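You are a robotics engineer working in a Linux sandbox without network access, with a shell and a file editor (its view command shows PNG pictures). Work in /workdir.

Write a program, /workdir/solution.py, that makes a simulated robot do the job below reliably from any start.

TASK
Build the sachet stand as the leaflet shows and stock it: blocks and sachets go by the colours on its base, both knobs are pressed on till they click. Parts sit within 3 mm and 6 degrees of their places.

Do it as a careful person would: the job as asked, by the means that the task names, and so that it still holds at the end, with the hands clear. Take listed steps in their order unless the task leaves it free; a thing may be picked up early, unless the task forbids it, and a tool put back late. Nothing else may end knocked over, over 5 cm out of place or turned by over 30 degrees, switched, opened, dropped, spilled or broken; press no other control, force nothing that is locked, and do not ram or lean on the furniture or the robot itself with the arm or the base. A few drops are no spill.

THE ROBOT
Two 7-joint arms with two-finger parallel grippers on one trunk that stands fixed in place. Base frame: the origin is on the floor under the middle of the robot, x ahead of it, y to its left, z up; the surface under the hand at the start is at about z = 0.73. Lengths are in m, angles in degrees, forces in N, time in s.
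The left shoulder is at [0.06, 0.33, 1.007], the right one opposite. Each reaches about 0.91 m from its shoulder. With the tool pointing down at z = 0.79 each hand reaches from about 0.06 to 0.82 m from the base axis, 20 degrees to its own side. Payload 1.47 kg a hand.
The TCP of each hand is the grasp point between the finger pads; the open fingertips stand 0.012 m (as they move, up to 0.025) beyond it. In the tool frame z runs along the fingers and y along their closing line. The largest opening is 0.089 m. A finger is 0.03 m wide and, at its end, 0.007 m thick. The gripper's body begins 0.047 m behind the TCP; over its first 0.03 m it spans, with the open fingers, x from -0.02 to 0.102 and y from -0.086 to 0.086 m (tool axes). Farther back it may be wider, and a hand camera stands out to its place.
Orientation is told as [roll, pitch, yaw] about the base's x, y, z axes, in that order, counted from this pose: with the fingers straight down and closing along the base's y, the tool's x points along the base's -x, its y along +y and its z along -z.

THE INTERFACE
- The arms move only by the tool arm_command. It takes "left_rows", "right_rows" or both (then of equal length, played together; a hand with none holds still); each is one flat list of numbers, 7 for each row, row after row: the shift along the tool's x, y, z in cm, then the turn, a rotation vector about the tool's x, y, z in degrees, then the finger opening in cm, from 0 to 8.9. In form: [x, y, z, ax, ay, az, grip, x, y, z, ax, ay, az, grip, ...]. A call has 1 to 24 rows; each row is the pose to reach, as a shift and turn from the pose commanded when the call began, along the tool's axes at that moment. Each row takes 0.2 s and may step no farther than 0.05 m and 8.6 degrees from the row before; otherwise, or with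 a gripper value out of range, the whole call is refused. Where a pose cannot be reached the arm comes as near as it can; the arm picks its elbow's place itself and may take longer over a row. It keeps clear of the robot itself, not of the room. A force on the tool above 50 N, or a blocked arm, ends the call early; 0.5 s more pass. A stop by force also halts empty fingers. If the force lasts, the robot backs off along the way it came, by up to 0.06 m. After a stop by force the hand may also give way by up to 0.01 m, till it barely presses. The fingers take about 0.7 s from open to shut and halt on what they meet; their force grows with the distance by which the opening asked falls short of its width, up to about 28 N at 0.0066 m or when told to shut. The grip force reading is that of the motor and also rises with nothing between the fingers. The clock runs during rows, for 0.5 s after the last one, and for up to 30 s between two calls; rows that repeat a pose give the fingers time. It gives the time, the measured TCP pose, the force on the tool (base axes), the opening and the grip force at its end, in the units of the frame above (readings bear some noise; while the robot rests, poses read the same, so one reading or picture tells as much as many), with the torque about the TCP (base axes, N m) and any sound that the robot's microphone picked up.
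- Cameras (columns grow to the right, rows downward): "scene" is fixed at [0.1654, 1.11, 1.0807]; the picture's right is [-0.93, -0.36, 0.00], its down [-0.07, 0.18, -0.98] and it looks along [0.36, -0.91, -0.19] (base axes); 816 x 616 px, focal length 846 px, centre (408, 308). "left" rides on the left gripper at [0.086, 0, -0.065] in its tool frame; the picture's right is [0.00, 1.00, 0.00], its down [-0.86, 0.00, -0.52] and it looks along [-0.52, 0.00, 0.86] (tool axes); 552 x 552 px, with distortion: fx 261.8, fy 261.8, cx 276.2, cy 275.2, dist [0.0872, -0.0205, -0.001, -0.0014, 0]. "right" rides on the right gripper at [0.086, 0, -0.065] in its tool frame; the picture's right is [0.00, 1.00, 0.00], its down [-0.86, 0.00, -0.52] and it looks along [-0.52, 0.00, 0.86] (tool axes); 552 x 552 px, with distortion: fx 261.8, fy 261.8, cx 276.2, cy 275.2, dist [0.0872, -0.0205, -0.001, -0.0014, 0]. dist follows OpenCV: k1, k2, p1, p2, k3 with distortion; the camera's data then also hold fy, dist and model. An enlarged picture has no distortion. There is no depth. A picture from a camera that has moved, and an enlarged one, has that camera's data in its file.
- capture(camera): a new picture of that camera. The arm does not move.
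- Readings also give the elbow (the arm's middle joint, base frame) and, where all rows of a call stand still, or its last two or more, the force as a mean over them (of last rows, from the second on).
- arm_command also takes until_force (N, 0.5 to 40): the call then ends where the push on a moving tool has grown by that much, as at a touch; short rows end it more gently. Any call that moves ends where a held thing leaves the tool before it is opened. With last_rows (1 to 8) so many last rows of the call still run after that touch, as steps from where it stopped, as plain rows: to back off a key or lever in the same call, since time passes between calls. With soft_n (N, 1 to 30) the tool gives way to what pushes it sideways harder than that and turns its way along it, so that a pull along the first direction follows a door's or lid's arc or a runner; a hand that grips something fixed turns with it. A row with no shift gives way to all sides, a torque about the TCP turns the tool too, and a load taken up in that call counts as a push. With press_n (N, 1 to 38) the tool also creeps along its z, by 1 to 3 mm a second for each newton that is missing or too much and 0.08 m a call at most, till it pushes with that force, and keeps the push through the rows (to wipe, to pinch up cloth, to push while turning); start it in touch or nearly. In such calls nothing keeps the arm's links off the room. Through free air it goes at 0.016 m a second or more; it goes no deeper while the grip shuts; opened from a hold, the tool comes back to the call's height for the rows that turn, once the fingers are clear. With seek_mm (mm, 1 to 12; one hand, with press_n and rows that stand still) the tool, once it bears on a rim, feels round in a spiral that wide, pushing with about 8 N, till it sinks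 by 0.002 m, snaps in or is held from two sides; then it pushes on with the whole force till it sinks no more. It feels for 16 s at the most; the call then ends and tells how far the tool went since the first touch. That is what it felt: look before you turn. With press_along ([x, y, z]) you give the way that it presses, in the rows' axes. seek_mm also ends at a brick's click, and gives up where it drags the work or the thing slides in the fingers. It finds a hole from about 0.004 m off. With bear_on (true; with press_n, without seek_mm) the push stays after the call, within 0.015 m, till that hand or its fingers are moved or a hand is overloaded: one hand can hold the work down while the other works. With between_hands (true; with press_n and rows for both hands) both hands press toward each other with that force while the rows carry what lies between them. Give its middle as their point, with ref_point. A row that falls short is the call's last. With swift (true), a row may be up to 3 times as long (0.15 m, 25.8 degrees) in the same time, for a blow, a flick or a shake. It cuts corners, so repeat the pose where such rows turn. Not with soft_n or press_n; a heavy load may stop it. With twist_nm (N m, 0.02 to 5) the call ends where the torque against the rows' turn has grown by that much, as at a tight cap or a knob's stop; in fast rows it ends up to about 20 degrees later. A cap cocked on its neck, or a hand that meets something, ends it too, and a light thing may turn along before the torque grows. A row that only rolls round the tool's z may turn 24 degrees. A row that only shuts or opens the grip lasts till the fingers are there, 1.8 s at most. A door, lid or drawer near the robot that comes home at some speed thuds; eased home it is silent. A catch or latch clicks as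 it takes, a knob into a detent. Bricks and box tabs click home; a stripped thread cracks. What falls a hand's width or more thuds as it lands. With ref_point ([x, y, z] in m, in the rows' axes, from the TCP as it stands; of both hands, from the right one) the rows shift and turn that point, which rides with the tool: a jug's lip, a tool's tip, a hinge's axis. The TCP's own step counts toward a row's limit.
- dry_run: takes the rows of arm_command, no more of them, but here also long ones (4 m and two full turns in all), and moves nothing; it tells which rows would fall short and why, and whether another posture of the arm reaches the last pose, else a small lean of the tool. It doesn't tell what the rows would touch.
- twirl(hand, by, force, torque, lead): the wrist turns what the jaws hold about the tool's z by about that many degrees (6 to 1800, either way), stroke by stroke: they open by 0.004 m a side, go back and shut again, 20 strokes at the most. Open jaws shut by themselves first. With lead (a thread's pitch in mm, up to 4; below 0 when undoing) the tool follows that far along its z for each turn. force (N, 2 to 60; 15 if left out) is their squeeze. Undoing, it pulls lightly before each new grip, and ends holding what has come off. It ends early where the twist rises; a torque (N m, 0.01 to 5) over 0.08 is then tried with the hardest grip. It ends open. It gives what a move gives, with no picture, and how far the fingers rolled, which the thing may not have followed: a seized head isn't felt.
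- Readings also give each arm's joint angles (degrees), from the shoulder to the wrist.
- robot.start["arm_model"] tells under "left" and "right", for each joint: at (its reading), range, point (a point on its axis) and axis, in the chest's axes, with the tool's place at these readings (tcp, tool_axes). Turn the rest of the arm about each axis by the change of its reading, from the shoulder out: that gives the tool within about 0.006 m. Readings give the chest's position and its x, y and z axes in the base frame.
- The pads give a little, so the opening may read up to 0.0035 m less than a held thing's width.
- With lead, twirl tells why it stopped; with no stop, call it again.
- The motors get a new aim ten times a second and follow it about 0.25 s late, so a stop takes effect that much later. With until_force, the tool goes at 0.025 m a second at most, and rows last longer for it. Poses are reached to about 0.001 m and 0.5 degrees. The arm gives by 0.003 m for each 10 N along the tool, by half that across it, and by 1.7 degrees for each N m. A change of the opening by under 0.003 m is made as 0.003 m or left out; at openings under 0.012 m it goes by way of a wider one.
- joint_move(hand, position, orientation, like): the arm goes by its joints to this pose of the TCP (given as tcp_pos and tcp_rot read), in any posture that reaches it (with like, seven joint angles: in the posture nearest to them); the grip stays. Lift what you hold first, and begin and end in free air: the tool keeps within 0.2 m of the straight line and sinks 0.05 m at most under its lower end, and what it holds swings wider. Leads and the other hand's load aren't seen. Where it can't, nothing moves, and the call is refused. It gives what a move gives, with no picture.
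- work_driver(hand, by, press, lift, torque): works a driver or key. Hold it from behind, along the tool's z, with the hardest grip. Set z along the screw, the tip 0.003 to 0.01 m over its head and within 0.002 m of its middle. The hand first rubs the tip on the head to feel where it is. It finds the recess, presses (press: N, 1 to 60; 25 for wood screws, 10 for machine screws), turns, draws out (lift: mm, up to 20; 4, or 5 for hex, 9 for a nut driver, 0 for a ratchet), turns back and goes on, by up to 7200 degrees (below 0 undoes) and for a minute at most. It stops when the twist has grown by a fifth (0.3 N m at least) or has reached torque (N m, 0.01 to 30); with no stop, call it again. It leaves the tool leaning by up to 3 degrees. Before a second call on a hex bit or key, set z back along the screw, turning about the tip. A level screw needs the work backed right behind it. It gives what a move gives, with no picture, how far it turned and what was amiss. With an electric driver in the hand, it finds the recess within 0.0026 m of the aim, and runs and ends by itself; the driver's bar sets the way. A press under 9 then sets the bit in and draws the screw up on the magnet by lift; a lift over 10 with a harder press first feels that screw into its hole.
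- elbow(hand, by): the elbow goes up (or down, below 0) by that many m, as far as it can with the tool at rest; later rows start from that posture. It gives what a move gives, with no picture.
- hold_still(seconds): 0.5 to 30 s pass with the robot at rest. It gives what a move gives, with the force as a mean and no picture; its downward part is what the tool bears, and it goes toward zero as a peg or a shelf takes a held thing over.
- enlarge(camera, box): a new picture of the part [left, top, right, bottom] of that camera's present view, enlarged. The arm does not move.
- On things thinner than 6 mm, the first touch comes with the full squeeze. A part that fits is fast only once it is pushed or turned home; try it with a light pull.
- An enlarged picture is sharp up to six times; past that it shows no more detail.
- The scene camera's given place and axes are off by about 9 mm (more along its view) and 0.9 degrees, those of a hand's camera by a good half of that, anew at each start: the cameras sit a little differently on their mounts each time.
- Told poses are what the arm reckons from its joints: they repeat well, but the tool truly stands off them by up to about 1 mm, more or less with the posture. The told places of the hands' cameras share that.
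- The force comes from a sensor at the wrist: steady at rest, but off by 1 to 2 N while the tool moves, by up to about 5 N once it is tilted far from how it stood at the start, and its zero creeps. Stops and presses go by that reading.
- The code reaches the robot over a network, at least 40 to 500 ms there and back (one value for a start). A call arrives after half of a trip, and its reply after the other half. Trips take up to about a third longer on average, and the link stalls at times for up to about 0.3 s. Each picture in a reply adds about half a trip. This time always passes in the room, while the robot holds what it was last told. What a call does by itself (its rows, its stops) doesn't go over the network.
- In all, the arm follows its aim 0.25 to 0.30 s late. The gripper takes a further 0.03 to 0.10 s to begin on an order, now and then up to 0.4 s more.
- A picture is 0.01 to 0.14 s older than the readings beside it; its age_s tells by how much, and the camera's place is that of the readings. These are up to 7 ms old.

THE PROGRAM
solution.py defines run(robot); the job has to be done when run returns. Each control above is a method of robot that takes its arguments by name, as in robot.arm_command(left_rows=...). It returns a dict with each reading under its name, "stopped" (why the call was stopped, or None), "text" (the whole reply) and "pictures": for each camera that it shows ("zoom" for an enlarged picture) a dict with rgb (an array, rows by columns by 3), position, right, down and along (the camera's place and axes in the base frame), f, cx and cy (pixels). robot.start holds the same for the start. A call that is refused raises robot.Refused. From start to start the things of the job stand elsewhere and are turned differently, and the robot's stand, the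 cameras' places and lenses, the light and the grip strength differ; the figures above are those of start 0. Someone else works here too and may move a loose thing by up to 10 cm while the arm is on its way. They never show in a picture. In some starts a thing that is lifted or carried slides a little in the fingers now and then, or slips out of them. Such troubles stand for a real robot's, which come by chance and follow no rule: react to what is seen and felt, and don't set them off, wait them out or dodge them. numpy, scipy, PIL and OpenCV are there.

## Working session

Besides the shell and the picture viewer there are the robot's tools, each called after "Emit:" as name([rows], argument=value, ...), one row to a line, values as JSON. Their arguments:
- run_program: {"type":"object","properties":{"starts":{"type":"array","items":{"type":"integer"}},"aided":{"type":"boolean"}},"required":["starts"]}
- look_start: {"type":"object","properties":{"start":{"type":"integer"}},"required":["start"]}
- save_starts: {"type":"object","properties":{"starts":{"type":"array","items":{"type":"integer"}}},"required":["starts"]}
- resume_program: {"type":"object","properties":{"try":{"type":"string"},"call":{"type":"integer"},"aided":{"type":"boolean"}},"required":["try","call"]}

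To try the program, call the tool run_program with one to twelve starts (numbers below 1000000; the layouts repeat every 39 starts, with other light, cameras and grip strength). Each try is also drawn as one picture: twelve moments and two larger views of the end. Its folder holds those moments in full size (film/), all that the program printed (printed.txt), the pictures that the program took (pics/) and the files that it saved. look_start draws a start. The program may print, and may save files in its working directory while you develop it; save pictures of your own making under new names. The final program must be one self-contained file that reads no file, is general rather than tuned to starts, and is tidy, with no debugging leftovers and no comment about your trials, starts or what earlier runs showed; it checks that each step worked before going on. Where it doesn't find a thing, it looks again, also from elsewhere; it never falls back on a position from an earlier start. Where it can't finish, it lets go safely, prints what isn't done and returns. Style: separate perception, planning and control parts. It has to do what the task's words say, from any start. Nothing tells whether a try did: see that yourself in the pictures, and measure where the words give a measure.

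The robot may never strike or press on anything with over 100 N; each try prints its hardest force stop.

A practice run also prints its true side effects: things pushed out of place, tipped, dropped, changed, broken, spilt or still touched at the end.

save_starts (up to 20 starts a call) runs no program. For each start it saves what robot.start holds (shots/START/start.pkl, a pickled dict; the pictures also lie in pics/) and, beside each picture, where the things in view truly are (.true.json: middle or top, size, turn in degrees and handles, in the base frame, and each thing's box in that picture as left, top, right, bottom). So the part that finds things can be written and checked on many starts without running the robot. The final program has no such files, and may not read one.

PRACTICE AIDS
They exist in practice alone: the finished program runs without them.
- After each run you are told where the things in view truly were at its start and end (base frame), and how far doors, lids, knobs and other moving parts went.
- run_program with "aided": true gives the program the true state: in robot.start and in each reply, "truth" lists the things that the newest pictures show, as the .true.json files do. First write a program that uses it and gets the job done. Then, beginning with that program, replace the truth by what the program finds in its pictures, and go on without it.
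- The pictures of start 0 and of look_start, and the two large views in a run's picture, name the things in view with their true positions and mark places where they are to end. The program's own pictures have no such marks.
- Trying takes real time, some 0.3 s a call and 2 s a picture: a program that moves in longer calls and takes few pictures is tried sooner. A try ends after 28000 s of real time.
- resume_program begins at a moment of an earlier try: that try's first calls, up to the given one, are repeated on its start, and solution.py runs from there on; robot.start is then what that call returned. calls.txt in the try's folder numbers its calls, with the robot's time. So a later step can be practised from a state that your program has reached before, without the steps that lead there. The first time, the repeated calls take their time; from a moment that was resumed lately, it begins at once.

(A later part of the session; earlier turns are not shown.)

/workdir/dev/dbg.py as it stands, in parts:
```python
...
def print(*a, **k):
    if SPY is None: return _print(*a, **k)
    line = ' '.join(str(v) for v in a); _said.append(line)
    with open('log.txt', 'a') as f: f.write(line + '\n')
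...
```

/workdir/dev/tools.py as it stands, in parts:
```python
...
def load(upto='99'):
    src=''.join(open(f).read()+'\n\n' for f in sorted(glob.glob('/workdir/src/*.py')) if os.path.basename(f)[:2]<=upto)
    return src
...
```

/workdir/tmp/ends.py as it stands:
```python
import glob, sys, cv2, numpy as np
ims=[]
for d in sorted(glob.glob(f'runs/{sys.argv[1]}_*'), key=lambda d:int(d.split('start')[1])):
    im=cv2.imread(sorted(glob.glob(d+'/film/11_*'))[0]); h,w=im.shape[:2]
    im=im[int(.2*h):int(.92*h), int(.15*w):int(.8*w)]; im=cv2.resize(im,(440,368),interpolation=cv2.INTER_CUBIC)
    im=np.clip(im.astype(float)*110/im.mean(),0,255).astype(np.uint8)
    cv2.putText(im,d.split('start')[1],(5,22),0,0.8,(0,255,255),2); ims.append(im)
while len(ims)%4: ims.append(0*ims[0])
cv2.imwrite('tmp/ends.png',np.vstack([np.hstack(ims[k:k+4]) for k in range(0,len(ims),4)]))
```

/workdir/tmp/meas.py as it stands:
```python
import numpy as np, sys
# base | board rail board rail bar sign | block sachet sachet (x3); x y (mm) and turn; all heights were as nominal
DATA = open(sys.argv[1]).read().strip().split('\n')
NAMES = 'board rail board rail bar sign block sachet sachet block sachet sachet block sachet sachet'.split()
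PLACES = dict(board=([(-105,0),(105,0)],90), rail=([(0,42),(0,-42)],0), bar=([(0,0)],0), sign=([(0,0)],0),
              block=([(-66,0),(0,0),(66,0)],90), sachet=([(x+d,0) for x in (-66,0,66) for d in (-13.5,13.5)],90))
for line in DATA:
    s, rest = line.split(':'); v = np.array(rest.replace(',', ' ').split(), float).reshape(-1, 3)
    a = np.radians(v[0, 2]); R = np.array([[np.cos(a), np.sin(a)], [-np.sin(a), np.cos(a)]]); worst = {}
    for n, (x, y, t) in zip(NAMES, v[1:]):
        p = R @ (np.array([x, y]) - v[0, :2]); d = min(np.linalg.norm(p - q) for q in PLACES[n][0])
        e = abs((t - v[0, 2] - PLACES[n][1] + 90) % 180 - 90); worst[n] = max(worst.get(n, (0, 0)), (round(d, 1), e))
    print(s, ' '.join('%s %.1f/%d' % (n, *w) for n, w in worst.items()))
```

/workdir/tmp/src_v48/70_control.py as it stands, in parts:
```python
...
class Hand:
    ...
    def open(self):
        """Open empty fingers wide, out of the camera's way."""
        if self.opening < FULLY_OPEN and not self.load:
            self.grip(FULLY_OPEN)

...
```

View /workdir/tmp/ends.png

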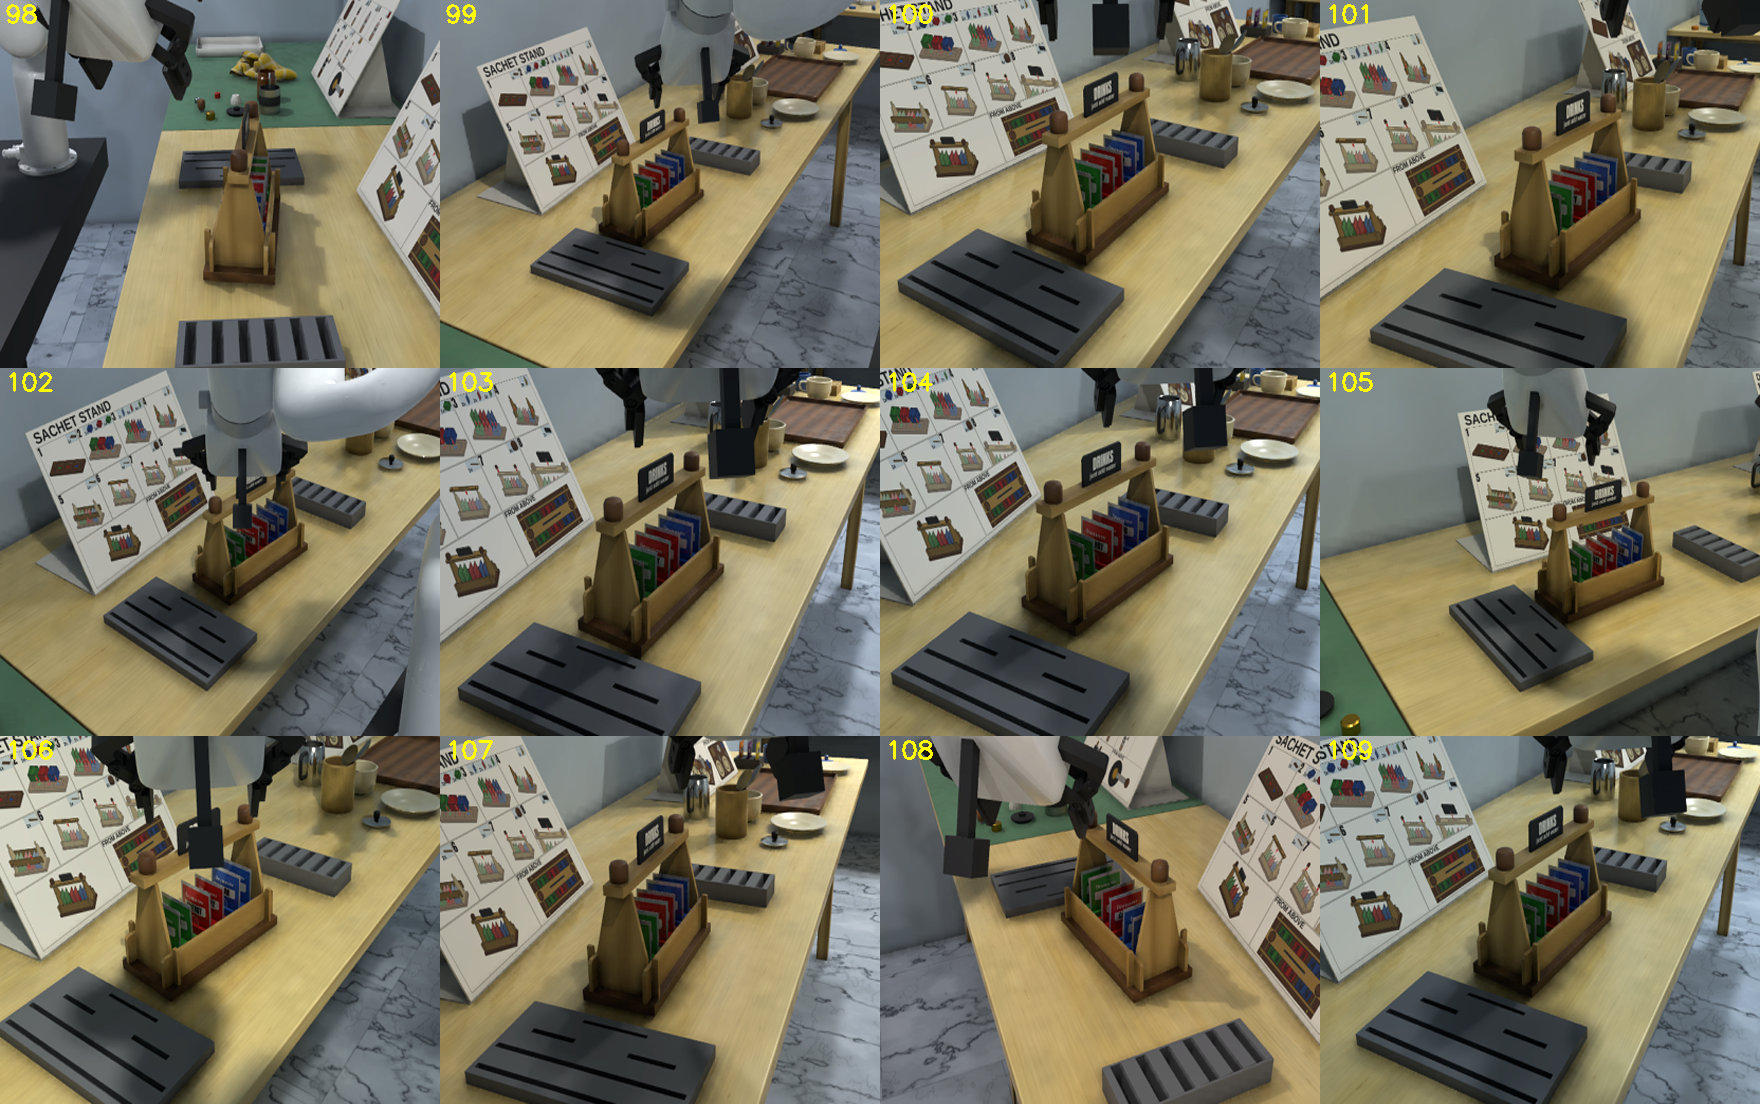

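```bash
cd /workdir; f=$(find shots -name "*.true.json" | head -1); echo $f; python3 -c "
import json,sys
d=json.load(open('$f')); 
print(type(d)); 
for t in (d if isinstance(d,list) else d.get('things',d)): print(t)" | head -20; grep -h -A1 "inspect.*sachet" runs/045_start9*/log.txt runs/044_*/log.txt | grep "in parent" | head -10
```

```text
shots/3/pics/000_scene.true.json
<class 'dict'>
{'name': 'stand base', 'centre': [0.496, -0.045, 0.738], 'size': [0.25, 0.112, 0.016], 'yaw': -87.0, 'tilt': 0, 'foot_top_z': [0.73, 0.746], 'box': [312, 349, 478, 446]}
{'name': 'end board', 'centre': [0.427, 0.172, 0.816], 'size': [0.11, 0.006, 0.162], 'yaw': 0.0, 'tilt': 0, 'foot_top_z': [0.735, 0.897], 'box': [312, 315, 440, 509]}
{'name': 'side rail', 'centre': [0.495, 0.248, 0.755], 'size': [0.25, 0.006, 0.04], 'yaw': 0.0, 'tilt': 0, 'foot_top_z': [0.735, 0.775], 'box': [116, 460, 406, 563]}
{'name': 'end board', 'centre': [0.563, 0.172, 0.816], 'size': [0.11, 0.006, 0.162], 'yaw': 0.0, 'tilt': 0, 'foot_top_z': [0.735, 0.897], 'box': [176, 298, 290, 468]}
{'name': 'side rail', 'centre': [0.495, 0.21, 0.755], 'size': [0.25, 0.006, 0.04], 'yaw': 0.0, 'tilt': 0, 'foot_top_z': [0.735, 0.775], 'box': [148, 441, 425, 535]}
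{'name': 'top bar', 'centre': [0.379, -0.057, 0.736], 'size': [0.25, 0.03, 0.012], 'yaw': 101.0, 'tilt': 0, 'foot_top_z': [0.73, 0.742], 'box': [480, 364, 527, 471]}
{'name': 'drinks sign', 'centre': [0.495, 0.134, 0.758], 'size': [0.09, 0.004, 0.047], 'yaw': 0.0, 'tilt': 0, 'foot_top_z': [0.735, 0.782], 'box': [276, 415, 333, 462]}
{'name': 'sachet block', 'centre': [0.65, -0.271, 0.748], 'size': [0.074, 0.052, 0.036], 'yaw': 83.0, 'tilt': 0, 'foot_top_z': [0.73, 0.766], 'box': [330, 297, 390, 337]}
{'name': 'lime sachet', 'centre': [0.48, -0.335, 0.775], 'size': [0.065, 0.009, 0.082], 'yaw': -90.0, 'tilt': 2, 'foot_top_z': [0.734, 0.816], 'box': [483, 266, 497, 316]}
{'name': 'lime sachet', 'centre': [0.582, -0.335, 0.775], 'size': [0.065, 0.009, 0.082], 'yaw': -90.0, 'tilt': 2, 'foot_top_z': [0.734, 0.816], 'box': [413, 261, 431, 308]}
{'name': 'sachet block', 'centre': [0.337, -0.303, 0.748], 'size': [0.074, 0.052, 0.036], 'yaw': 62.0, 'tilt': 0, 'foot_top_z': [0.73, 0.766], 'box': [554, 314, 623, 360]}
{'name': 'cherry sachet', 'centre': [0.409, -0.335, 0.775], 'size': [0.065, 0.009, 0.082], 'yaw': -90.0, 'tilt': 2, 'foot_top_z': [0.734, 0.816], 'box': [534, 270, 549, 321]}
{'name': 'cherry sachet', 'centre': [0.511, -0.335, 0.775], 'size': [0.065, 0.009, 0.082], 'yaw': -90.0, 'tilt': 2, 'foot_top_z': [0.734, 0.816], 'box': [461, 264, 478, 313]}
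{'name': 'sachet block', 'centre': [0.483, -0.237, 0.748], 'size': [0.074, 0.052, 0.036], 'yaw': 163.0, 'tilt': 0, 'foot_top_z': [0.73, 0.766], 'box': [431, 315, 501, 362]}
{'name': 'plum sachet', 'centre': [0.443, -0.335, 0.775], 'size': [0.065, 0.009, 0.082], 'yaw': -90.0, 'tilt': 2, 'foot_top_z': [0.734, 0.816], 'box': [509, 268, 525, 318]}
{'name': 'plum sachet', 'centre': [0.545, -0.335, 0.775], 'size': [0.065, 0.009, 0.082], 'yaw': -90.0, 'tilt': 2, 'foot_top_z': [0.734, 0.816], 'box': [438, 263, 455, 311]}
      at (625.1 -93.2 744.7 | -0.7 4.7 -177.0) in parent (-77.7 0.2 14.7 | -2.1 -2.7 90.2)
      at (624.3 -67.6 745.3 | 0.0 0.2 2.9) in parent (-52.1 -0.0 15.3 | 0.2 0.2 -89.8)
      at (622.2 -28.6 745.2 | 0.3 -3.8 -177.3) in parent (-13.0 0.1 15.2 | 1.8 2.0 90.0)
      at (621.4 -1.6 745.2 | 0.4 0.4 2.6) in parent (14.0 -0.3 15.2 | 0.6 -0.1 -90.2)
      at (619.0 37.4 745.3 | -2.0 0.3 2.5) in parent (53.1 0.1 15.3 | -1.3 1.9 -90.2)
      at (616.1 66.4 745.4 | -0.6 1.1 2.2) in parent (82.1 1.7 15.4 | 0.4 1.4 -90.5)
      at (700.9 -43.1 745.0 | 4.0 0.2 -2.0) in parent (-77.0 -0.3 15.0 | 3.4 -2.9 -90.0)
      at (701.9 -16.8 745.2 | -1.4 0.6 -1.8) in parent (-50.8 -0.5 15.2 | -0.7 1.6 -89.9)
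      at (702.2 23.5 745.1 | 3.8 0.7 -1.5) in parent (-10.4 0.5 15.1 | 3.6 -2.4 -89.6)
      at (702.6 49.9 745.1 | 2.8 0.9 -1.6) in parent (15.8 1.2 15.1 | 2.9 -1.4 -89.7)
```

Emit:
run_program(starts=[110,112,114,116,118,119,122,127,128,130,133,135])

```text
start 110: the program ran to its end; ended at 934 s after 516 calls; force stops 0; side effects: none; picture: runs/049_start110/film.png
truly, at the start (base frame, m): stand base middle [0.598, -0.004, 0.738], turned -82.0 degrees; end board middle [0.527, 0.222, 0.816], turned 0.0 degrees; side rail middle [0.595, 0.298, 0.755], turned 0.0 degrees; end board middle [0.663, 0.222, 0.816], turned 0.0 degrees; side rail middle [0.595, 0.26, 0.755], turned 0.0 degrees; top bar middle [0.474, 0.02, 0.736], turned -93.0 degrees; drinks sign middle [0.595, 0.184, 0.758], turned 0.0 degrees; sachet block middle [0.73, -0.177, 0.748], turned -56.0 degrees; lime sachet middle [0.58, -0.285, 0.775], turned -90.0 degrees; lime sachet middle [0.682, -0.285, 0.775], turned -90.0 degrees; sachet block middle [0.468, -0.168, 0.748], turned -97.0 degrees; cherry sachet middle [0.509, -0.285, 0.775], turned -90.0 degrees; cherry sachet middle [0.611, -0.285, 0.775], turned -90.0 degrees; sachet block middle [0.582, -0.183, 0.748], turned -3.0 degrees; plum sachet middle [0.543, -0.285, 0.775], turned -90.0 degrees; plum sachet middle [0.645, -0.285, 0.775], turned -90.0 degrees
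truly, at the end (base frame, m): stand base middle [0.598, -0.004, 0.738], turned -82.0 degrees; end board middle [0.613, -0.108, 0.817], turned 8.0 degrees; side rail middle [0.557, -0.01, 0.766], turned -81.0 degrees; end board middle [0.582, 0.1, 0.817], turned 8.0 degrees; side rail middle [0.639, 0.003, 0.766], turned 98.0 degrees; top bar middle [0.598, -0.004, 0.877], turned -81.0 degrees; drinks sign middle [0.598, -0.004, 0.898], turned -81.0 degrees; sachet block middle [0.589, 0.061, 0.759], turned 9.0 degrees; lime sachet middle [0.591, 0.049, 0.786], turned 9.0 degrees; lime sachet middle [0.587, 0.074, 0.786], turned -171.0 degrees; sachet block middle [0.598, -0.003, 0.759], turned 8.0 degrees; cherry sachet middle [0.6, -0.015, 0.786], turned 8.0 degrees; cherry sachet middle [0.597, 0.01, 0.786], turned -172.0 degrees; sachet block middle [0.607, -0.069, 0.759], turned -171.0 degrees; plum sachet middle [0.609, -0.084, 0.786], turned 9.0 degrees; plum sachet middle [0.606, -0.057, 0.786], turned 9.0 degrees
the blue block is not where it was
fitted: blue block
fitted: red block
fitted: green block
fitted: blue sachet
fitted: blue sachet
fitted: red sachet
fitted: red sachet
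fitted: green sachet
fitted: green sachet
fitted: end board
fitted: end board
fitted: side rail
fitted: side rail
fitted: top bar
fitted: knob
fitted: knob
fitted: sign

start 112: the program ran to its end; ended at 825 s after 496 calls; force stops 0; side effects: none; picture: runs/049_start112/film.png
truly, at the start (base frame, m): stand base middle [0.558, -0.091, 0.738], turned -94.0 degrees; end board middle [0.477, 0.122, 0.816], turned 0.0 degrees; side rail middle [0.545, 0.198, 0.755], turned 0.0 degrees; end board middle [0.613, 0.122, 0.816], turned 0.0 degrees; side rail middle [0.545, 0.16, 0.755], turned 0.0 degrees; top bar middle [0.398, -0.034, 0.736], turned -76.0 degrees; drinks sign middle [0.545, 0.084, 0.758], turned 0.0 degrees; sachet block middle [0.653, -0.274, 0.748], turned -12.0 degrees; lime sachet middle [0.53, -0.385, 0.775], turned -90.0 degrees; lime sachet middle [0.632, -0.385, 0.775], turned -90.0 degrees; sachet block middle [0.44, -0.259, 0.748], turned 68.0 degrees; cherry sachet middle [0.459, -0.385, 0.775], turned -90.0 degrees; cherry sachet middle [0.561, -0.385, 0.775], turned -90.0 degrees; sachet block middle [0.536, -0.277, 0.748], turned 2.0 degrees; plum sachet middle [0.493, -0.385, 0.775], turned -90.0 degrees; plum sachet middle [0.595, -0.385, 0.775], turned -90.0 degrees
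truly, at the end (base frame, m): stand base middle [0.558, -0.091, 0.738], turned -94.0 degrees; end board middle [0.565, 0.014, 0.817], turned -4.0 degrees; side rail middle [0.516, -0.088, 0.766], turned -94.0 degrees; end board middle [0.551, -0.196, 0.817], turned -4.0 degrees; side rail middle [0.6, -0.094, 0.766], turned 86.0 degrees; top bar middle [0.558, -0.091, 0.877], turned -94.0 degrees; drinks sign middle [0.558, -0.091, 0.898], turned -93.0 degrees; sachet block middle [0.563, -0.025, 0.759], turned -3.0 degrees; lime sachet middle [0.563, -0.037, 0.786], turned -3.0 degrees; lime sachet middle [0.564, -0.011, 0.786], turned 177.0 degrees; sachet block middle [0.558, -0.091, 0.759], turned 176.0 degrees; cherry sachet middle [0.558, -0.106, 0.786], turned -4.0 degrees; cherry sachet middle [0.56, -0.078, 0.786], turned 176.0 degrees; sachet block middle [0.554, -0.156, 0.759], turned -4.0 degrees; plum sachet middle [0.553, -0.171, 0.786], turned -4.0 degrees; plum sachet middle [0.555, -0.144, 0.786], turned 176.0 degrees
fitted: blue block
fitted: red block
fitted: green block
fitted: blue sachet
fitted: blue sachet
fitted: red sachet
fitted: red sachet
fitted: green sachet
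fitted: green sachet
fitted: end board
fitted: end board
fitted: side rail
fitted: side rail
fitted: top bar
the knob is not where it was
fitted: knob
fitted: knob
fitted: sign

start 114: the program ran to its end; ended at 938 s after 489 calls; force stops 0; side effects: none; picture: runs/049_start114/film.png
truly, at the start (base frame, m): stand base middle [0.512, -0.084, 0.738], turned -83.0 degrees; end board middle [0.427, 0.122, 0.816], turned 0.0 degrees; side rail middle [0.495, 0.198, 0.755], turned 0.0 degrees; end board middle [0.563, 0.122, 0.816], turned 0.0 degrees; side rail middle [0.495, 0.16, 0.755], turned 0.0 degrees; top bar middle [0.364, -0.077, 0.736], turned -92.0 degrees; drinks sign middle [0.495, 0.084, 0.758], turned 0.0 degrees; sachet block middle [0.653, -0.396, 0.748], turned 99.0 degrees; lime sachet middle [0.48, -0.385, 0.775], turned -90.0 degrees; lime sachet middle [0.582, -0.385, 0.775], turned -90.0 degrees; sachet block middle [0.376, -0.266, 0.748], turned -124.0 degrees; cherry sachet middle [0.409, -0.385, 0.775], turned -90.0 degrees; cherry sachet middle [0.511, -0.385, 0.775], turned -90.0 degrees; sachet block middle [0.556, -0.266, 0.748], turned 3.0 degrees; plum sachet middle [0.443, -0.385, 0.775], turned -90.0 degrees; plum sachet middle [0.545, -0.385, 0.775], turned -90.0 degrees
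truly, at the end (base frame, m): stand base middle [0.512, -0.085, 0.738], turned -83.0 degrees; end board middle [0.499, 0.019, 0.817], turned 7.0 degrees; side rail middle [0.471, -0.09, 0.766], turned -83.0 degrees; end board middle [0.526, -0.189, 0.817], turned 7.0 degrees; side rail middle [0.553, -0.08, 0.766], turned 97.0 degrees; top bar middle [0.512, -0.085, 0.877], turned -83.0 degrees; drinks sign middle [0.512, -0.085, 0.898], turned -82.0 degrees; sachet block middle [0.504, -0.019, 0.759], turned -172.0 degrees; lime sachet middle [0.506, -0.033, 0.786], turned 8.0 degrees; lime sachet middle [0.503, -0.006, 0.786], turned 7.0 degrees; sachet block middle [0.513, -0.085, 0.759], turned 7.0 degrees; cherry sachet middle [0.515, -0.097, 0.786], turned 7.0 degrees; cherry sachet middle [0.511, -0.073, 0.786], turned 7.0 degrees; sachet block middle [0.521, -0.15, 0.759], turned -173.0 degrees; plum sachet middle [0.523, -0.165, 0.786], turned 7.0 degrees; plum sachet middle [0.52, -0.136, 0.786], turned 7.0 degrees
fitted: blue block
fitted: red block
fitted: green block
fitted: blue sachet
fitted: blue sachet
fitted: red sachet
fitted: red sachet
fitted: green sachet
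fitted: green sachet
fitted: end board
fitted: end board
fitted: side rail
fitted: side rail
fitted: top bar
fitted: knob
fitted: knob
fitted: sign

start 116: the program ran to its end; ended at 821 s after 486 calls; force stops 0; side effects: none; picture: runs/049_start116/film.png
truly, at the start (base frame, m): stand base middle [0.653, 0.022, 0.738], turned -93.0 degrees; end board middle [0.577, 0.222, 0.816], turned 0.0 degrees; side rail middle [0.645, 0.298, 0.755], turned 0.0 degrees; end board middle [0.713, 0.222, 0.816], turned 0.0 degrees; side rail middle [0.645, 0.26, 0.755], turned 0.0 degrees; top bar middle [0.501, -0.017, 0.736], turned -75.0 degrees; drinks sign middle [0.645, 0.184, 0.758], turned 0.0 degrees; sachet block middle [0.802, -0.12, 0.748], turned 161.0 degrees; lime sachet middle [0.63, -0.285, 0.775], turned -90.0 degrees; lime sachet middle [0.732, -0.285, 0.775], turned -90.0 degrees; sachet block middle [0.543, -0.199, 0.748], turned -6.0 degrees; cherry sachet middle [0.559, -0.285, 0.775], turned -90.0 degrees; cherry sachet middle [0.661, -0.285, 0.775], turned -90.0 degrees; sachet block middle [0.693, -0.171, 0.748], turned -22.0 degrees; plum sachet middle [0.593, -0.285, 0.775], turned -90.0 degrees; plum sachet middle [0.695, -0.285, 0.775], turned -90.0 degrees
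truly, at the end (base frame, m): stand base middle [0.653, 0.022, 0.738], turned -93.0 degrees; end board middle [0.648, -0.083, 0.817], turned -3.0 degrees; side rail middle [0.611, 0.024, 0.766], turned 87.0 degrees; end board middle [0.658, 0.127, 0.817], turned -3.0 degrees; side rail middle [0.695, 0.02, 0.766], turned -93.0 degrees; top bar middle [0.653, 0.022, 0.877], turned -93.0 degrees; drinks sign middle [0.653, 0.022, 0.898], turned -93.0 degrees; sachet block middle [0.656, 0.088, 0.759], turned 178.0 degrees; lime sachet middle [0.656, 0.076, 0.786], turned 178.0 degrees; lime sachet middle [0.656, 0.103, 0.786], turned 178.0 degrees; sachet block middle [0.652, 0.021, 0.759], turned 177.0 degrees; cherry sachet middle [0.653, 0.007, 0.786], turned 177.0 degrees; cherry sachet middle [0.653, 0.034, 0.786], turned 177.0 degrees; sachet block middle [0.65, -0.044, 0.759], turned -2.0 degrees; plum sachet middle [0.65, -0.059, 0.786], turned 178.0 degrees; plum sachet middle [0.651, -0.029, 0.786], turned 178.0 degrees
fitted: blue block
fitted: red block
fitted: green block
fitted: blue sachet
fitted: blue sachet
fitted: red sachet
fitted: red sachet
fitted: green sachet
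fitted: green sachet
fitted: end board
fitted: end board
fitted: side rail
fitted: side rail
fitted: top bar
fitted: knob
fitted: knob
fitted: sign

start 118: the program ran to its end; ended at 958 s after 564 calls; force stops 0; side effects: none; picture: runs/049_start118/film.png
truly, at the start (base frame, m): stand base middle [0.668, -0.114, 0.738], turned -91.0 degrees; end board middle [0.577, 0.122, 0.816], turned 0.0 degrees; side rail middle [0.645, 0.198, 0.755], turned 0.0 degrees; end board middle [0.713, 0.122, 0.816], turned 0.0 degrees; side rail middle [0.645, 0.16, 0.755], turned 0.0 degrees; top bar middle [0.537, -0.077, 0.736], turned 110.0 degrees; drinks sign middle [0.645, 0.084, 0.758], turned 0.0 degrees; sachet block middle [0.818, -0.205, 0.748], turned 83.0 degrees; lime sachet middle [0.63, -0.385, 0.775], turned -90.0 degrees; lime sachet middle [0.732, -0.385, 0.775], turned -90.0 degrees; sachet block middle [0.513, -0.263, 0.748], turned -133.0 degrees; cherry sachet middle [0.559, -0.385, 0.775], turned -90.0 degrees; cherry sachet middle [0.661, -0.385, 0.775], turned -90.0 degrees; sachet block middle [0.651, -0.295, 0.748], turned 10.0 degrees; plum sachet middle [0.593, -0.385, 0.775], turned -90.0 degrees; plum sachet middle [0.695, -0.385, 0.775], turned -90.0 degrees
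truly, at the end (base frame, m): stand base middle [0.667, -0.114, 0.738], turned -91.0 degrees; end board middle [0.666, -0.219, 0.817], turned -1.0 degrees; side rail middle [0.626, -0.114, 0.766], turned -91.0 degrees; end board middle [0.669, -0.009, 0.817], turned -1.0 degrees; side rail middle [0.709, -0.115, 0.766], turned -91.0 degrees; top bar middle [0.668, -0.114, 0.877], turned 89.0 degrees; drinks sign middle [0.668, -0.114, 0.898], turned 89.0 degrees; sachet block middle [0.669, -0.048, 0.759], turned 179.0 degrees; lime sachet middle [0.668, -0.063, 0.786], turned 179.0 degrees; lime sachet middle [0.669, -0.036, 0.786], turned -1.0 degrees; sachet block middle [0.667, -0.114, 0.759], turned -1.0 degrees; cherry sachet middle [0.667, -0.128, 0.786], turned -1.0 degrees; cherry sachet middle [0.667, -0.101, 0.786], turned 179.0 degrees; sachet block middle [0.666, -0.18, 0.759], turned 179.0 degrees; plum sachet middle [0.667, -0.195, 0.786], turned -1.0 degrees; plum sachet middle [0.667, -0.167, 0.786], turned 180.0 degrees
the blue block is not where it was
the blue block slipped out of the fingers
fitted: blue block
fitted: red block
fitted: green block
fitted: blue sachet
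fitted: blue sachet
fitted: red sachet
fitted: red sachet
the green sachet is not where it was
fitted: green sachet
fitted: green sachet
fitted: end board
fitted: end board
fitted: side rail
fitted: side rail
fitted: top bar
fitted: knob
fitted: knob
fitted: sign

start 119: the program ran to its end; ended at 909 s after 489 calls; force stops 0; side effects: none; picture: runs/049_start119/film.png
truly, at the start (base frame, m): stand base middle [0.688, -0.098, 0.738], turned -96.0 degrees; end board middle [0.577, 0.122, 0.816], turned 0.0 degrees; side rail middle [0.645, 0.198, 0.755], turned 0.0 degrees; end board middle [0.713, 0.122, 0.816], turned 0.0 degrees; side rail middle [0.645, 0.16, 0.755], turned 0.0 degrees; top bar middle [0.498, -0.097, 0.736], turned 90.0 degrees; drinks sign middle [0.645, 0.084, 0.758], turned 0.0 degrees; sachet block middle [0.749, -0.292, 0.748], turned -170.0 degrees; lime sachet middle [0.63, -0.385, 0.775], turned -90.0 degrees; lime sachet middle [0.732, -0.385, 0.775], turned -90.0 degrees; sachet block middle [0.505, -0.288, 0.748], turned -158.0 degrees; cherry sachet middle [0.559, -0.385, 0.775], turned -90.0 degrees; cherry sachet middle [0.661, -0.385, 0.775], turned -90.0 degrees; sachet block middle [0.636, -0.3, 0.748], turned -6.0 degrees; plum sachet middle [0.593, -0.385, 0.775], turned -90.0 degrees; plum sachet middle [0.695, -0.385, 0.775], turned -90.0 degrees
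truly, at the end (base frame, m): stand base middle [0.688, -0.098, 0.738], turned -95.0 degrees; end board middle [0.678, -0.203, 0.817], turned -5.0 degrees; side rail middle [0.646, -0.094, 0.766], turned -95.0 degrees; end board middle [0.697, 0.006, 0.817], turned -5.0 degrees; side rail middle [0.729, -0.102, 0.766], turned 85.0 degrees; top bar middle [0.687, -0.098, 0.877], turned 85.0 degrees; drinks sign middle [0.688, -0.098, 0.899], turned 85.0 degrees; sachet block middle [0.694, -0.032, 0.759], turned -5.0 degrees; lime sachet middle [0.693, -0.044, 0.786], turned -5.0 degrees; lime sachet middle [0.696, -0.017, 0.786], turned -5.0 degrees; sachet block middle [0.688, -0.098, 0.759], turned -5.0 degrees; cherry sachet middle [0.687, -0.111, 0.786], turned -5.0 degrees; cherry sachet middle [0.69, -0.084, 0.786], turned -5.0 degrees; sachet block middle [0.682, -0.164, 0.759], turned -5.0 degrees; plum sachet middle [0.681, -0.179, 0.786], turned -5.0 degrees; plum sachet middle [0.683, -0.151, 0.786], turned 175.0 degrees
fitted: blue block
fitted: red block
fitted: green block
fitted: blue sachet
fitted: blue sachet
fitted: red sachet
fitted: red sachet
fitted: green sachet
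fitted: green sachet
fitted: end board
fitted: end board
fitted: side rail
fitted: side rail
fitted: top bar
fitted: knob
fitted: knob
fitted: sign

start 122: the program ran to its end; ended at 901 s after 499 calls; force stops 0; side effects: none; picture: runs/049_start122/film.png
truly, at the start (base frame, m): stand base middle [0.677, -0.032, 0.738], turned -92.0 degrees; end board middle [0.627, 0.172, 0.816], turned 0.0 degrees; side rail middle [0.695, 0.248, 0.755], turned 0.0 degrees; end board middle [0.763, 0.172, 0.816], turned 0.0 degrees; side rail middle [0.695, 0.21, 0.755], turned 0.0 degrees; top bar middle [0.576, -0.027, 0.736], turned -88.0 degrees; drinks sign middle [0.695, 0.134, 0.758], turned 0.0 degrees; sachet block middle [0.774, -0.223, 0.748], turned 103.0 degrees; lime sachet middle [0.68, -0.335, 0.775], turned -90.0 degrees; lime sachet middle [0.782, -0.335, 0.775], turned -90.0 degrees; sachet block middle [0.565, -0.234, 0.748], turned -114.0 degrees; cherry sachet middle [0.609, -0.335, 0.775], turned -90.0 degrees; cherry sachet middle [0.711, -0.335, 0.775], turned -90.0 degrees; sachet block middle [0.665, -0.24, 0.748], turned -175.0 degrees; plum sachet middle [0.643, -0.335, 0.775], turned -90.0 degrees; plum sachet middle [0.745, -0.335, 0.775], turned -90.0 degrees
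truly, at the end (base frame, m): stand base middle [0.677, -0.032, 0.738], turned -92.0 degrees; end board middle [0.674, -0.137, 0.817], turned -2.0 degrees; side rail middle [0.635, -0.031, 0.766], turned -91.0 degrees; end board middle [0.68, 0.073, 0.817], turned -2.0 degrees; side rail middle [0.719, -0.033, 0.766], turned -92.0 degrees; top bar middle [0.676, -0.031, 0.877], turned 88.0 degrees; drinks sign middle [0.676, -0.032, 0.898], turned -92.0 degrees; sachet block middle [0.679, 0.035, 0.759], turned 178.0 degrees; lime sachet middle [0.679, 0.02, 0.786], turned -2.0 degrees; lime sachet middle [0.679, 0.047, 0.786], turned 178.0 degrees; sachet block middle [0.678, -0.031, 0.759], turned -2.0 degrees; cherry sachet middle [0.677, -0.046, 0.786], turned -2.0 degrees; cherry sachet middle [0.679, -0.017, 0.786], turned 179.0 degrees; sachet block middle [0.676, -0.097, 0.759], turned 179.0 degrees; plum sachet middle [0.676, -0.109, 0.786], turned 179.0 degrees; plum sachet middle [0.677, -0.083, 0.786], turned -1.0 degrees
fitted: blue block
fitted: red block
fitted: green block
fitted: blue sachet
fitted: blue sachet
fitted: red sachet
fitted: red sachet
fitted: green sachet
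fitted: green sachet
fitted: end board
fitted: end board
fitted: side rail
fitted: side rail
fitted: top bar
fitted: knob
fitted: knob
fitted: sign

start 127: the program ran to its end; ended at 1036 s after 500 calls; force stops 0; side effects: none; picture: runs/049_start127/film.png
truly, at the start (base frame, m): stand base middle [0.67, 0.013, 0.738], turned -109.0 degrees; end board middle [0.577, 0.222, 0.816], turned 0.0 degrees; side rail middle [0.645, 0.298, 0.755], turned 0.0 degrees; end board middle [0.713, 0.222, 0.816], turned 0.0 degrees; side rail middle [0.645, 0.26, 0.755], turned 0.0 degrees; top bar middle [0.505, 0.023, 0.736], turned -99.0 degrees; drinks sign middle [0.645, 0.184, 0.758], turned 0.0 degrees; sachet block middle [0.856, -0.156, 0.748], turned -79.0 degrees; lime sachet middle [0.63, -0.285, 0.775], turned -90.0 degrees; lime sachet middle [0.732, -0.285, 0.775], turned -90.0 degrees; sachet block middle [0.552, -0.17, 0.748], turned -176.0 degrees; cherry sachet middle [0.559, -0.285, 0.775], turned -90.0 degrees; cherry sachet middle [0.661, -0.285, 0.775], turned -90.0 degrees; sachet block middle [0.757, -0.173, 0.748], turned 8.0 degrees; plum sachet middle [0.593, -0.285, 0.775], turned -90.0 degrees; plum sachet middle [0.695, -0.285, 0.775], turned -90.0 degrees
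truly, at the end (base frame, m): stand base middle [0.671, 0.013, 0.738], turned -109.0 degrees; end board middle [0.636, -0.087, 0.817], turned -19.0 degrees; side rail middle [0.631, 0.026, 0.766], turned -109.0 degrees; end board middle [0.705, 0.112, 0.817], turned -19.0 degrees; side rail middle [0.71, -0.001, 0.766], turned 71.0 degrees; top bar middle [0.671, 0.012, 0.877], turned -109.0 degrees; drinks sign middle [0.671, 0.012, 0.898], turned -109.0 degrees; sachet block middle [0.692, 0.075, 0.759], turned -19.0 degrees; lime sachet middle [0.689, 0.063, 0.786], turned 161.0 degrees; lime sachet middle [0.697, 0.087, 0.786], turned 161.0 degrees; sachet block middle [0.671, 0.013, 0.759], turned 161.0 degrees; cherry sachet middle [0.668, 0.001, 0.786], turned 161.0 degrees; cherry sachet middle [0.676, 0.024, 0.786], turned 161.0 degrees; sachet block middle [0.65, -0.05, 0.759], turned -19.0 degrees; plum sachet middle [0.646, -0.063, 0.786], turned -19.0 degrees; plum sachet middle [0.654, -0.038, 0.786], turned 161.0 degrees
fitted: blue block
fitted: red block
fitted: green block
fitted: blue sachet
fitted: blue sachet
fitted: red sachet
fitted: red sachet
fitted: green sachet
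fitted: green sachet
fitted: end board
fitted: end board
fitted: side rail
fitted: side rail
fitted: top bar
fitted: knob
fitted: knob
fitted: sign

start 128: the program ran to its end; ended at 1024 s after 495 calls; force stops 0; side effects: none; picture: runs/049_start128/film.png
truly, at the start (base frame, m): stand base middle [0.626, 0.105, 0.738], turned -95.0 degrees; end board middle [0.527, 0.322, 0.816], turned 0.0 degrees; side rail middle [0.595, 0.398, 0.755], turned 0.0 degrees; end board middle [0.663, 0.322, 0.816], turned 0.0 degrees; side rail middle [0.595, 0.36, 0.755], turned 0.0 degrees; top bar middle [0.44, 0.102, 0.736], turned -91.0 degrees; drinks sign middle [0.595, 0.284, 0.758], turned 0.0 degrees; sachet block middle [0.7, -0.086, 0.748], turned -85.0 degrees; lime sachet middle [0.58, -0.185, 0.775], turned -90.0 degrees; lime sachet middle [0.682, -0.185, 0.775], turned -90.0 degrees; sachet block middle [0.444, -0.097, 0.748], turned 63.0 degrees; cherry sachet middle [0.509, -0.185, 0.775], turned -90.0 degrees; cherry sachet middle [0.611, -0.185, 0.775], turned -90.0 degrees; sachet block middle [0.559, -0.07, 0.748], turned 0.0 degrees; plum sachet middle [0.543, -0.185, 0.775], turned -90.0 degrees; plum sachet middle [0.645, -0.185, 0.775], turned -90.0 degrees
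truly, at the end (base frame, m): stand base middle [0.626, 0.104, 0.738], turned -94.0 degrees; end board middle [0.618, -0.001, 0.817], turned -4.0 degrees; side rail middle [0.667, 0.101, 0.766], turned 86.0 degrees; end board middle [0.634, 0.209, 0.817], turned -4.0 degrees; side rail middle [0.584, 0.107, 0.766], turned -94.0 degrees; top bar middle [0.626, 0.104, 0.877], turned -94.0 degrees; drinks sign middle [0.626, 0.104, 0.898], turned -94.0 degrees; sachet block middle [0.631, 0.17, 0.759], turned 175.0 degrees; lime sachet middle [0.63, 0.158, 0.786], turned 175.0 degrees; lime sachet middle [0.632, 0.185, 0.786], turned 175.0 degrees; sachet block middle [0.625, 0.104, 0.759], turned 176.0 degrees; cherry sachet middle [0.624, 0.092, 0.786], turned 176.0 degrees; cherry sachet middle [0.627, 0.117, 0.786], turned 176.0 degrees; sachet block middle [0.621, 0.039, 0.759], turned -4.0 degrees; plum sachet middle [0.62, 0.024, 0.786], turned 176.0 degrees; plum sachet middle [0.622, 0.052, 0.786], turned 176.0 degrees
fitted: blue block
fitted: red block
fitted: green block
fitted: blue sachet
fitted: blue sachet
fitted: red sachet
fitted: red sachet
fitted: green sachet
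fitted: green sachet
fitted: end board
fitted: end board
fitted: side rail
fitted: side rail
fitted: top bar
fitted: knob
fitted: knob
fitted: sign

start 130: the program ran to its end; ended at 917 s after 491 calls; force stops 0; side effects: none; picture: runs/049_start130/film.png
truly, at the start (base frame, m): stand base middle [0.703, 0.034, 0.738], turned -92.0 degrees; end board middle [0.577, 0.272, 0.816], turned 0.0 degrees; side rail middle [0.645, 0.348, 0.755], turned 0.0 degrees; end board middle [0.713, 0.272, 0.816], turned 0.0 degrees; side rail middle [0.645, 0.31, 0.755], turned 0.0 degrees; top bar middle [0.538, 0.061, 0.736], turned -77.0 degrees; drinks sign middle [0.645, 0.234, 0.758], turned 0.0 degrees; sachet block middle [0.814, -0.104, 0.748], turned 75.0 degrees; lime sachet middle [0.63, -0.235, 0.775], turned -90.0 degrees; lime sachet middle [0.732, -0.235, 0.775], turned -90.0 degrees; sachet block middle [0.509, -0.139, 0.748], turned -93.0 degrees; cherry sachet middle [0.559, -0.235, 0.775], turned -90.0 degrees; cherry sachet middle [0.661, -0.235, 0.775], turned -90.0 degrees; sachet block middle [0.697, -0.146, 0.748], turned -5.0 degrees; plum sachet middle [0.593, -0.235, 0.775], turned -90.0 degrees; plum sachet middle [0.695, -0.235, 0.775], turned -90.0 degrees
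truly, at the end (base frame, m): stand base middle [0.702, 0.034, 0.738], turned -92.0 degrees; end board middle [0.7, -0.071, 0.817], turned -2.0 degrees; side rail middle [0.661, 0.035, 0.766], turned 88.0 degrees; end board middle [0.706, 0.139, 0.817], turned -2.0 degrees; side rail middle [0.745, 0.033, 0.766], turned -92.0 degrees; top bar middle [0.702, 0.034, 0.877], turned -92.0 degrees; drinks sign middle [0.702, 0.033, 0.898], turned -91.0 degrees; sachet block middle [0.705, 0.1, 0.759], turned 178.0 degrees; lime sachet middle [0.705, 0.088, 0.786], turned 178.0 degrees; lime sachet middle [0.705, 0.114, 0.786], turned 178.0 degrees; sachet block middle [0.702, 0.034, 0.759], turned -1.0 degrees; cherry sachet middle [0.702, 0.019, 0.786], turned 179.0 degrees; cherry sachet middle [0.704, 0.046, 0.786], turned 179.0 degrees; sachet block middle [0.701, -0.032, 0.759], turned -1.0 degrees; plum sachet middle [0.7, -0.047, 0.786], turned 179.0 degrees; plum sachet middle [0.702, -0.017, 0.786], turned 178.0 degrees
fitted: blue block
fitted: red block
fitted: green block
fitted: blue sachet
fitted: blue sachet
fitted: red sachet
fitted: red sachet
fitted: green sachet
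fitted: green sachet
fitted: end board
fitted: end board
fitted: side rail
fitted: side rail
fitted: top bar
fitted: knob
fitted: knob
fitted: sign

start 133: the program ran to its end; ended at 746 s after 472 calls; force stops 0; side effects: none; picture: runs/049_start133/film.png
truly, at the start (base frame, m): stand base middle [0.554, -0.083, 0.738], turned -79.0 degrees; end board middle [0.477, 0.122, 0.816], turned 0.0 degrees; side rail middle [0.545, 0.198, 0.755], turned 0.0 degrees; end board middle [0.613, 0.122, 0.816], turned 0.0 degrees; side rail middle [0.545, 0.16, 0.755], turned 0.0 degrees; top bar middle [0.387, -0.091, 0.736], turned -86.0 degrees; drinks sign middle [0.545, 0.084, 0.758], turned 0.0 degrees; sachet block middle [0.721, -0.263, 0.748], turned 0.0 degrees; lime sachet middle [0.53, -0.385, 0.775], turned -90.0 degrees; lime sachet middle [0.632, -0.385, 0.775], turned -90.0 degrees; sachet block middle [0.393, -0.369, 0.748], turned -17.0 degrees; cherry sachet middle [0.459, -0.385, 0.775], turned -90.0 degrees; cherry sachet middle [0.561, -0.385, 0.775], turned -90.0 degrees; sachet block middle [0.604, -0.277, 0.748], turned 9.0 degrees; plum sachet middle [0.493, -0.385, 0.775], turned -90.0 degrees; plum sachet middle [0.595, -0.385, 0.775], turned -90.0 degrees
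truly, at the end (base frame, m): stand base middle [0.554, -0.083, 0.738], turned -79.0 degrees; end board middle [0.534, 0.019, 0.817], turned 11.0 degrees; side rail middle [0.512, -0.092, 0.766], turned -79.0 degrees; end board middle [0.574, -0.187, 0.817], turned 11.0 degrees; side rail middle [0.595, -0.076, 0.766], turned 101.0 degrees; top bar middle [0.554, -0.083, 0.877], turned 101.0 degrees; drinks sign middle [0.554, -0.083, 0.898], turned 102.0 degrees; sachet block middle [0.541, -0.019, 0.759], turned -169.0 degrees; lime sachet middle [0.543, -0.03, 0.786], turned -169.0 degrees; lime sachet middle [0.538, -0.005, 0.786], turned 11.0 degrees; sachet block middle [0.553, -0.083, 0.759], turned 11.0 degrees; cherry sachet middle [0.556, -0.095, 0.786], turned 11.0 degrees; cherry sachet middle [0.552, -0.071, 0.786], turned 11.0 degrees; sachet block middle [0.566, -0.148, 0.759], turned -169.0 degrees; plum sachet middle [0.569, -0.162, 0.786], turned 11.0 degrees; plum sachet middle [0.564, -0.136, 0.786], turned -169.0 degrees
fitted: blue block
fitted: red block
fitted: green block
fitted: blue sachet
fitted: blue sachet
fitted: red sachet
fitted: red sachet
fitted: green sachet
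fitted: green sachet
fitted: end board
fitted: end board
fitted: side rail
fitted: side rail
fitted: top bar
fitted: knob
fitted: knob
fitted: sign

start 135: the program ran to its end; ended at 859 s after 488 calls; force stops 0; side effects: none; picture: runs/049_start135/film.png
truly, at the start (base frame, m): stand base middle [0.571, 0.048, 0.738], turned -87.0 degrees; end board middle [0.527, 0.272, 0.816], turned 0.0 degrees; side rail middle [0.595, 0.348, 0.755], turned 0.0 degrees; end board middle [0.663, 0.272, 0.816], turned 0.0 degrees; side rail middle [0.595, 0.31, 0.755], turned 0.0 degrees; top bar middle [0.437, 0.129, 0.736], turned 86.0 degrees; drinks sign middle [0.595, 0.234, 0.758], turned 0.0 degrees; sachet block middle [0.757, -0.162, 0.748], turned 175.0 degrees; lime sachet middle [0.58, -0.235, 0.775], turned -90.0 degrees; lime sachet middle [0.682, -0.235, 0.775], turned -90.0 degrees; sachet block middle [0.464, -0.148, 0.748], turned -156.0 degrees; cherry sachet middle [0.509, -0.235, 0.775], turned -90.0 degrees; cherry sachet middle [0.611, -0.235, 0.775], turned -90.0 degrees; sachet block middle [0.584, -0.136, 0.748], turned -20.0 degrees; plum sachet middle [0.543, -0.235, 0.775], turned -90.0 degrees; plum sachet middle [0.645, -0.235, 0.775], turned -90.0 degrees
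truly, at the end (base frame, m): stand base middle [0.571, 0.048, 0.738], turned -87.0 degrees; end board middle [0.576, -0.057, 0.817], turned 3.0 degrees; side rail middle [0.529, 0.046, 0.766], turned -87.0 degrees; end board middle [0.566, 0.153, 0.817], turned 3.0 degrees; side rail middle [0.613, 0.05, 0.766], turned 93.0 degrees; top bar middle [0.571, 0.048, 0.877], turned 93.0 degrees; drinks sign middle [0.571, 0.049, 0.898], turned -87.0 degrees; sachet block middle [0.569, 0.114, 0.759], turned -177.0 degrees; lime sachet middle [0.569, 0.102, 0.786], turned -177.0 degrees; lime sachet middle [0.569, 0.126, 0.786], turned -177.0 degrees; sachet block middle [0.571, 0.049, 0.759], turned -177.0 degrees; cherry sachet middle [0.572, 0.034, 0.786], turned -177.0 degrees; cherry sachet middle [0.572, 0.061, 0.786], turned -177.0 degrees; sachet block middle [0.575, -0.017, 0.759], turned 3.0 degrees; plum sachet middle [0.576, -0.032, 0.786], turned 3.0 degrees; plum sachet middle [0.573, -0.005, 0.786], turned 3.0 degrees
fitted: blue block
fitted: red block
fitted: green block
fitted: blue sachet
fitted: blue sachet
fitted: red sachet
fitted: red sachet
fitted: green sachet
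fitted: green sachet
fitted: end board
fitted: end board
fitted: side rail
fitted: side rail
fitted: top bar
fitted: knob
fitted: knob
fitted: sign
```

```bash
cd /workdir; cat > tmp/d49.txt <<'EOF'
110: 598 -4 -82, 613 -108 8, 557 -10 -81, 582 100 8, 639 3 98, 598 -4 -81, 598 -4 -81, 589 61 9, 591 49 9, 587 74 -171, 598 -3 8, 600 -15 8, 597 10 -172, 607 -69 -171, 609 -84 9, 606 -57 9
112: 558 -91 -94, 565 14 -4, 516 -88 -94, 551 -196 -4, 600 -94 86, 558 -91 -94, 558 -91 -93, 563 -25 -3, 563 -37 -3, 564 -11 177, 558 -91 176, 558 -106 -4, 560 -78 176, 554 -156 -4, 553 -171 -4, 555 -144 176
114: 512 -85 -83, 499 19 7, 471 -90 -83, 526 -189 7, 553 -80 97, 512 -85 -83, 512 -85 -82, 504 -19 -172, 506 -33 8, 503 -6 7, 513 -85 7, 515 -97 7, 511 -73 7, 521 -150 -173, 523 -165 7, 520 -136 7
116: 653 22 -93, 648 -83 -3, 611 24 87, 658 127 -3, 695 20 -93, 653 22 -93, 653 22 -93, 656 88 178, 656 76 178, 656 103 178, 652 21 177, 653 7 177, 653 34 177, 650 -44 -2, 650 -59 178, 651 -29 178
118: 667 -114 -91, 666 -219 -1, 626 -114 -91, 669 -9 -1, 709 -115 -91, 668 -114 89, 668 -114 89, 669 -48 179, 668 -63 179, 669 -36 -1, 667 -114 -1, 667 -128 -1, 667 -101 179, 666 -180 179, 667 -195 -1, 667 -167 180
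119: 688 -98 -95, 678 -203 -5, 646 -94 -95, 697 6 -5, 729 -102 85, 687 -98 85, 688 -98 85, 694 -32 -5, 693 -44 -5, 696 -17 -5, 688 -98 -5, 687 -111 -5, 690 -84 -5, 682 -164 -5, 681 -179 -5, 683 -151 175
122: 677 -32 -92, 674 -137 -2, 635 -31 -91, 680 73 -2, 719 -33 -92, 676 -31 88, 676 -32 -92, 679 35 178, 679 20 -2, 679 47 178, 678 -31 -2, 677 -46 -2, 679 -17 179, 676 -97 179, 676 -109 179, 677 -83 -1
127: 671 13 -109, 636 -87 -19, 631 26 -109, 705 112 -19, 710 -1 71, 671 12 -109, 671 12 -109, 692 75 -19, 689 63 161, 697 87 161, 671 13 161, 668 1 161, 676 24 161, 650 -50 -19, 646 -63 -19, 654 -38 161
128: 626 104 -94, 618 -1 -4, 667 101 86, 634 209 -4, 584 107 -94, 626 104 -94, 626 104 -94, 631 170 175, 630 158 175, 632 185 175, 625 104 176, 624 92 176, 627 117 176, 621 39 -4, 620 24 176, 622 52 176
130: 702 34 -92, 700 -71 -2, 661 35 88, 706 139 -2, 745 33 -92, 702 34 -92, 702 33 -91, 705 100 178, 705 88 178, 705 114 178, 702 34 -1, 702 19 179, 704 46 179, 701 -32 -1, 700 -47 179, 702 -17 178
133: 554 -83 -79, 534 19 11, 512 -92 -79, 574 -187 11, 595 -76 101, 554 -83 101, 554 -83 102, 541 -19 -169, 543 -30 -169, 538 -5 11, 553 -83 11, 556 -95 11, 552 -71 11, 566 -148 -169, 569 -162 11, 564 -136 -169
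135: 571 48 -87, 576 -57 3, 529 46 -87, 566 153 3, 613 50 93, 571 48 93, 571 49 -87, 569 114 -177, 569 102 -177, 569 126 -177, 571 49 -177, 572 34 -177, 572 61 -177, 575 -17 3, 576 -32 3, 573 -5 3
EOF
python3 tmp/meas.py tmp/d49.txt; python3 tmp/ends.py 049; md5sum solution.py runs/049_start135/solution.py; grep -l "Not done\|Stopped" runs/04[89]_*/printed.txt
```

```text
110 board 1.4/0 rail 1.3/0 bar 0.0/1 sign 0.0/1 block 1.0/0 sachet 2.4/0
112 board 0.4/0 rail 0.1/0 bar 0.0/0 sign 0.0/1 block 1.0/0 sachet 2.1/1
114 board 1.2/0 rail 0.7/0 bar 0.0/0 sign 0.0/1 block 1.1/0 sachet 1.9/0
116 board 0.5/0 rail 0.2/0 bar 0.0/0 sign 0.0/0 block 1.4/0 sachet 2.0/1
118 board 0.8/0 rail 1.2/0 bar 1.0/0 sign 1.0/0 block 0.8/0 sachet 2.1/0
119 board 0.9/0 rail 0.9/0 bar 1.0/0 sign 0.0/0 block 0.4/0 sachet 2.1/0
122 board 0.7/0 rail 0.5/1 bar 1.4/0 sign 1.0/0 block 1.6/1 sachet 3.0/1
127 board 1.1/0 rail 0.8/0 bar 1.0/0 sign 1.0/0 block 0.8/0 sachet 1.9/0
128 board 0.7/0 rail 0.9/0 bar 0.0/0 sign 0.0/0 block 1.0/0 sachet 1.8/1
130 board 1.7/0 rail 1.1/0 bar 0.0/0 sign 1.0/1 block 1.3/1 sachet 2.3/0
133 board 1.1/0 rail 1.3/0 bar 0.0/0 sign 0.0/1 block 1.0/0 sachet 1.8/0
135 board 0.5/0 rail 0.2/0 bar 0.0/0 sign 1.0/0 block 1.5/0 sachet 2.6/0
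f7216b1149f3f8384817599db5b88483  solution.py
f7216b1149f3f8384817599db5b88483  runs/049_start135/solution.py
```

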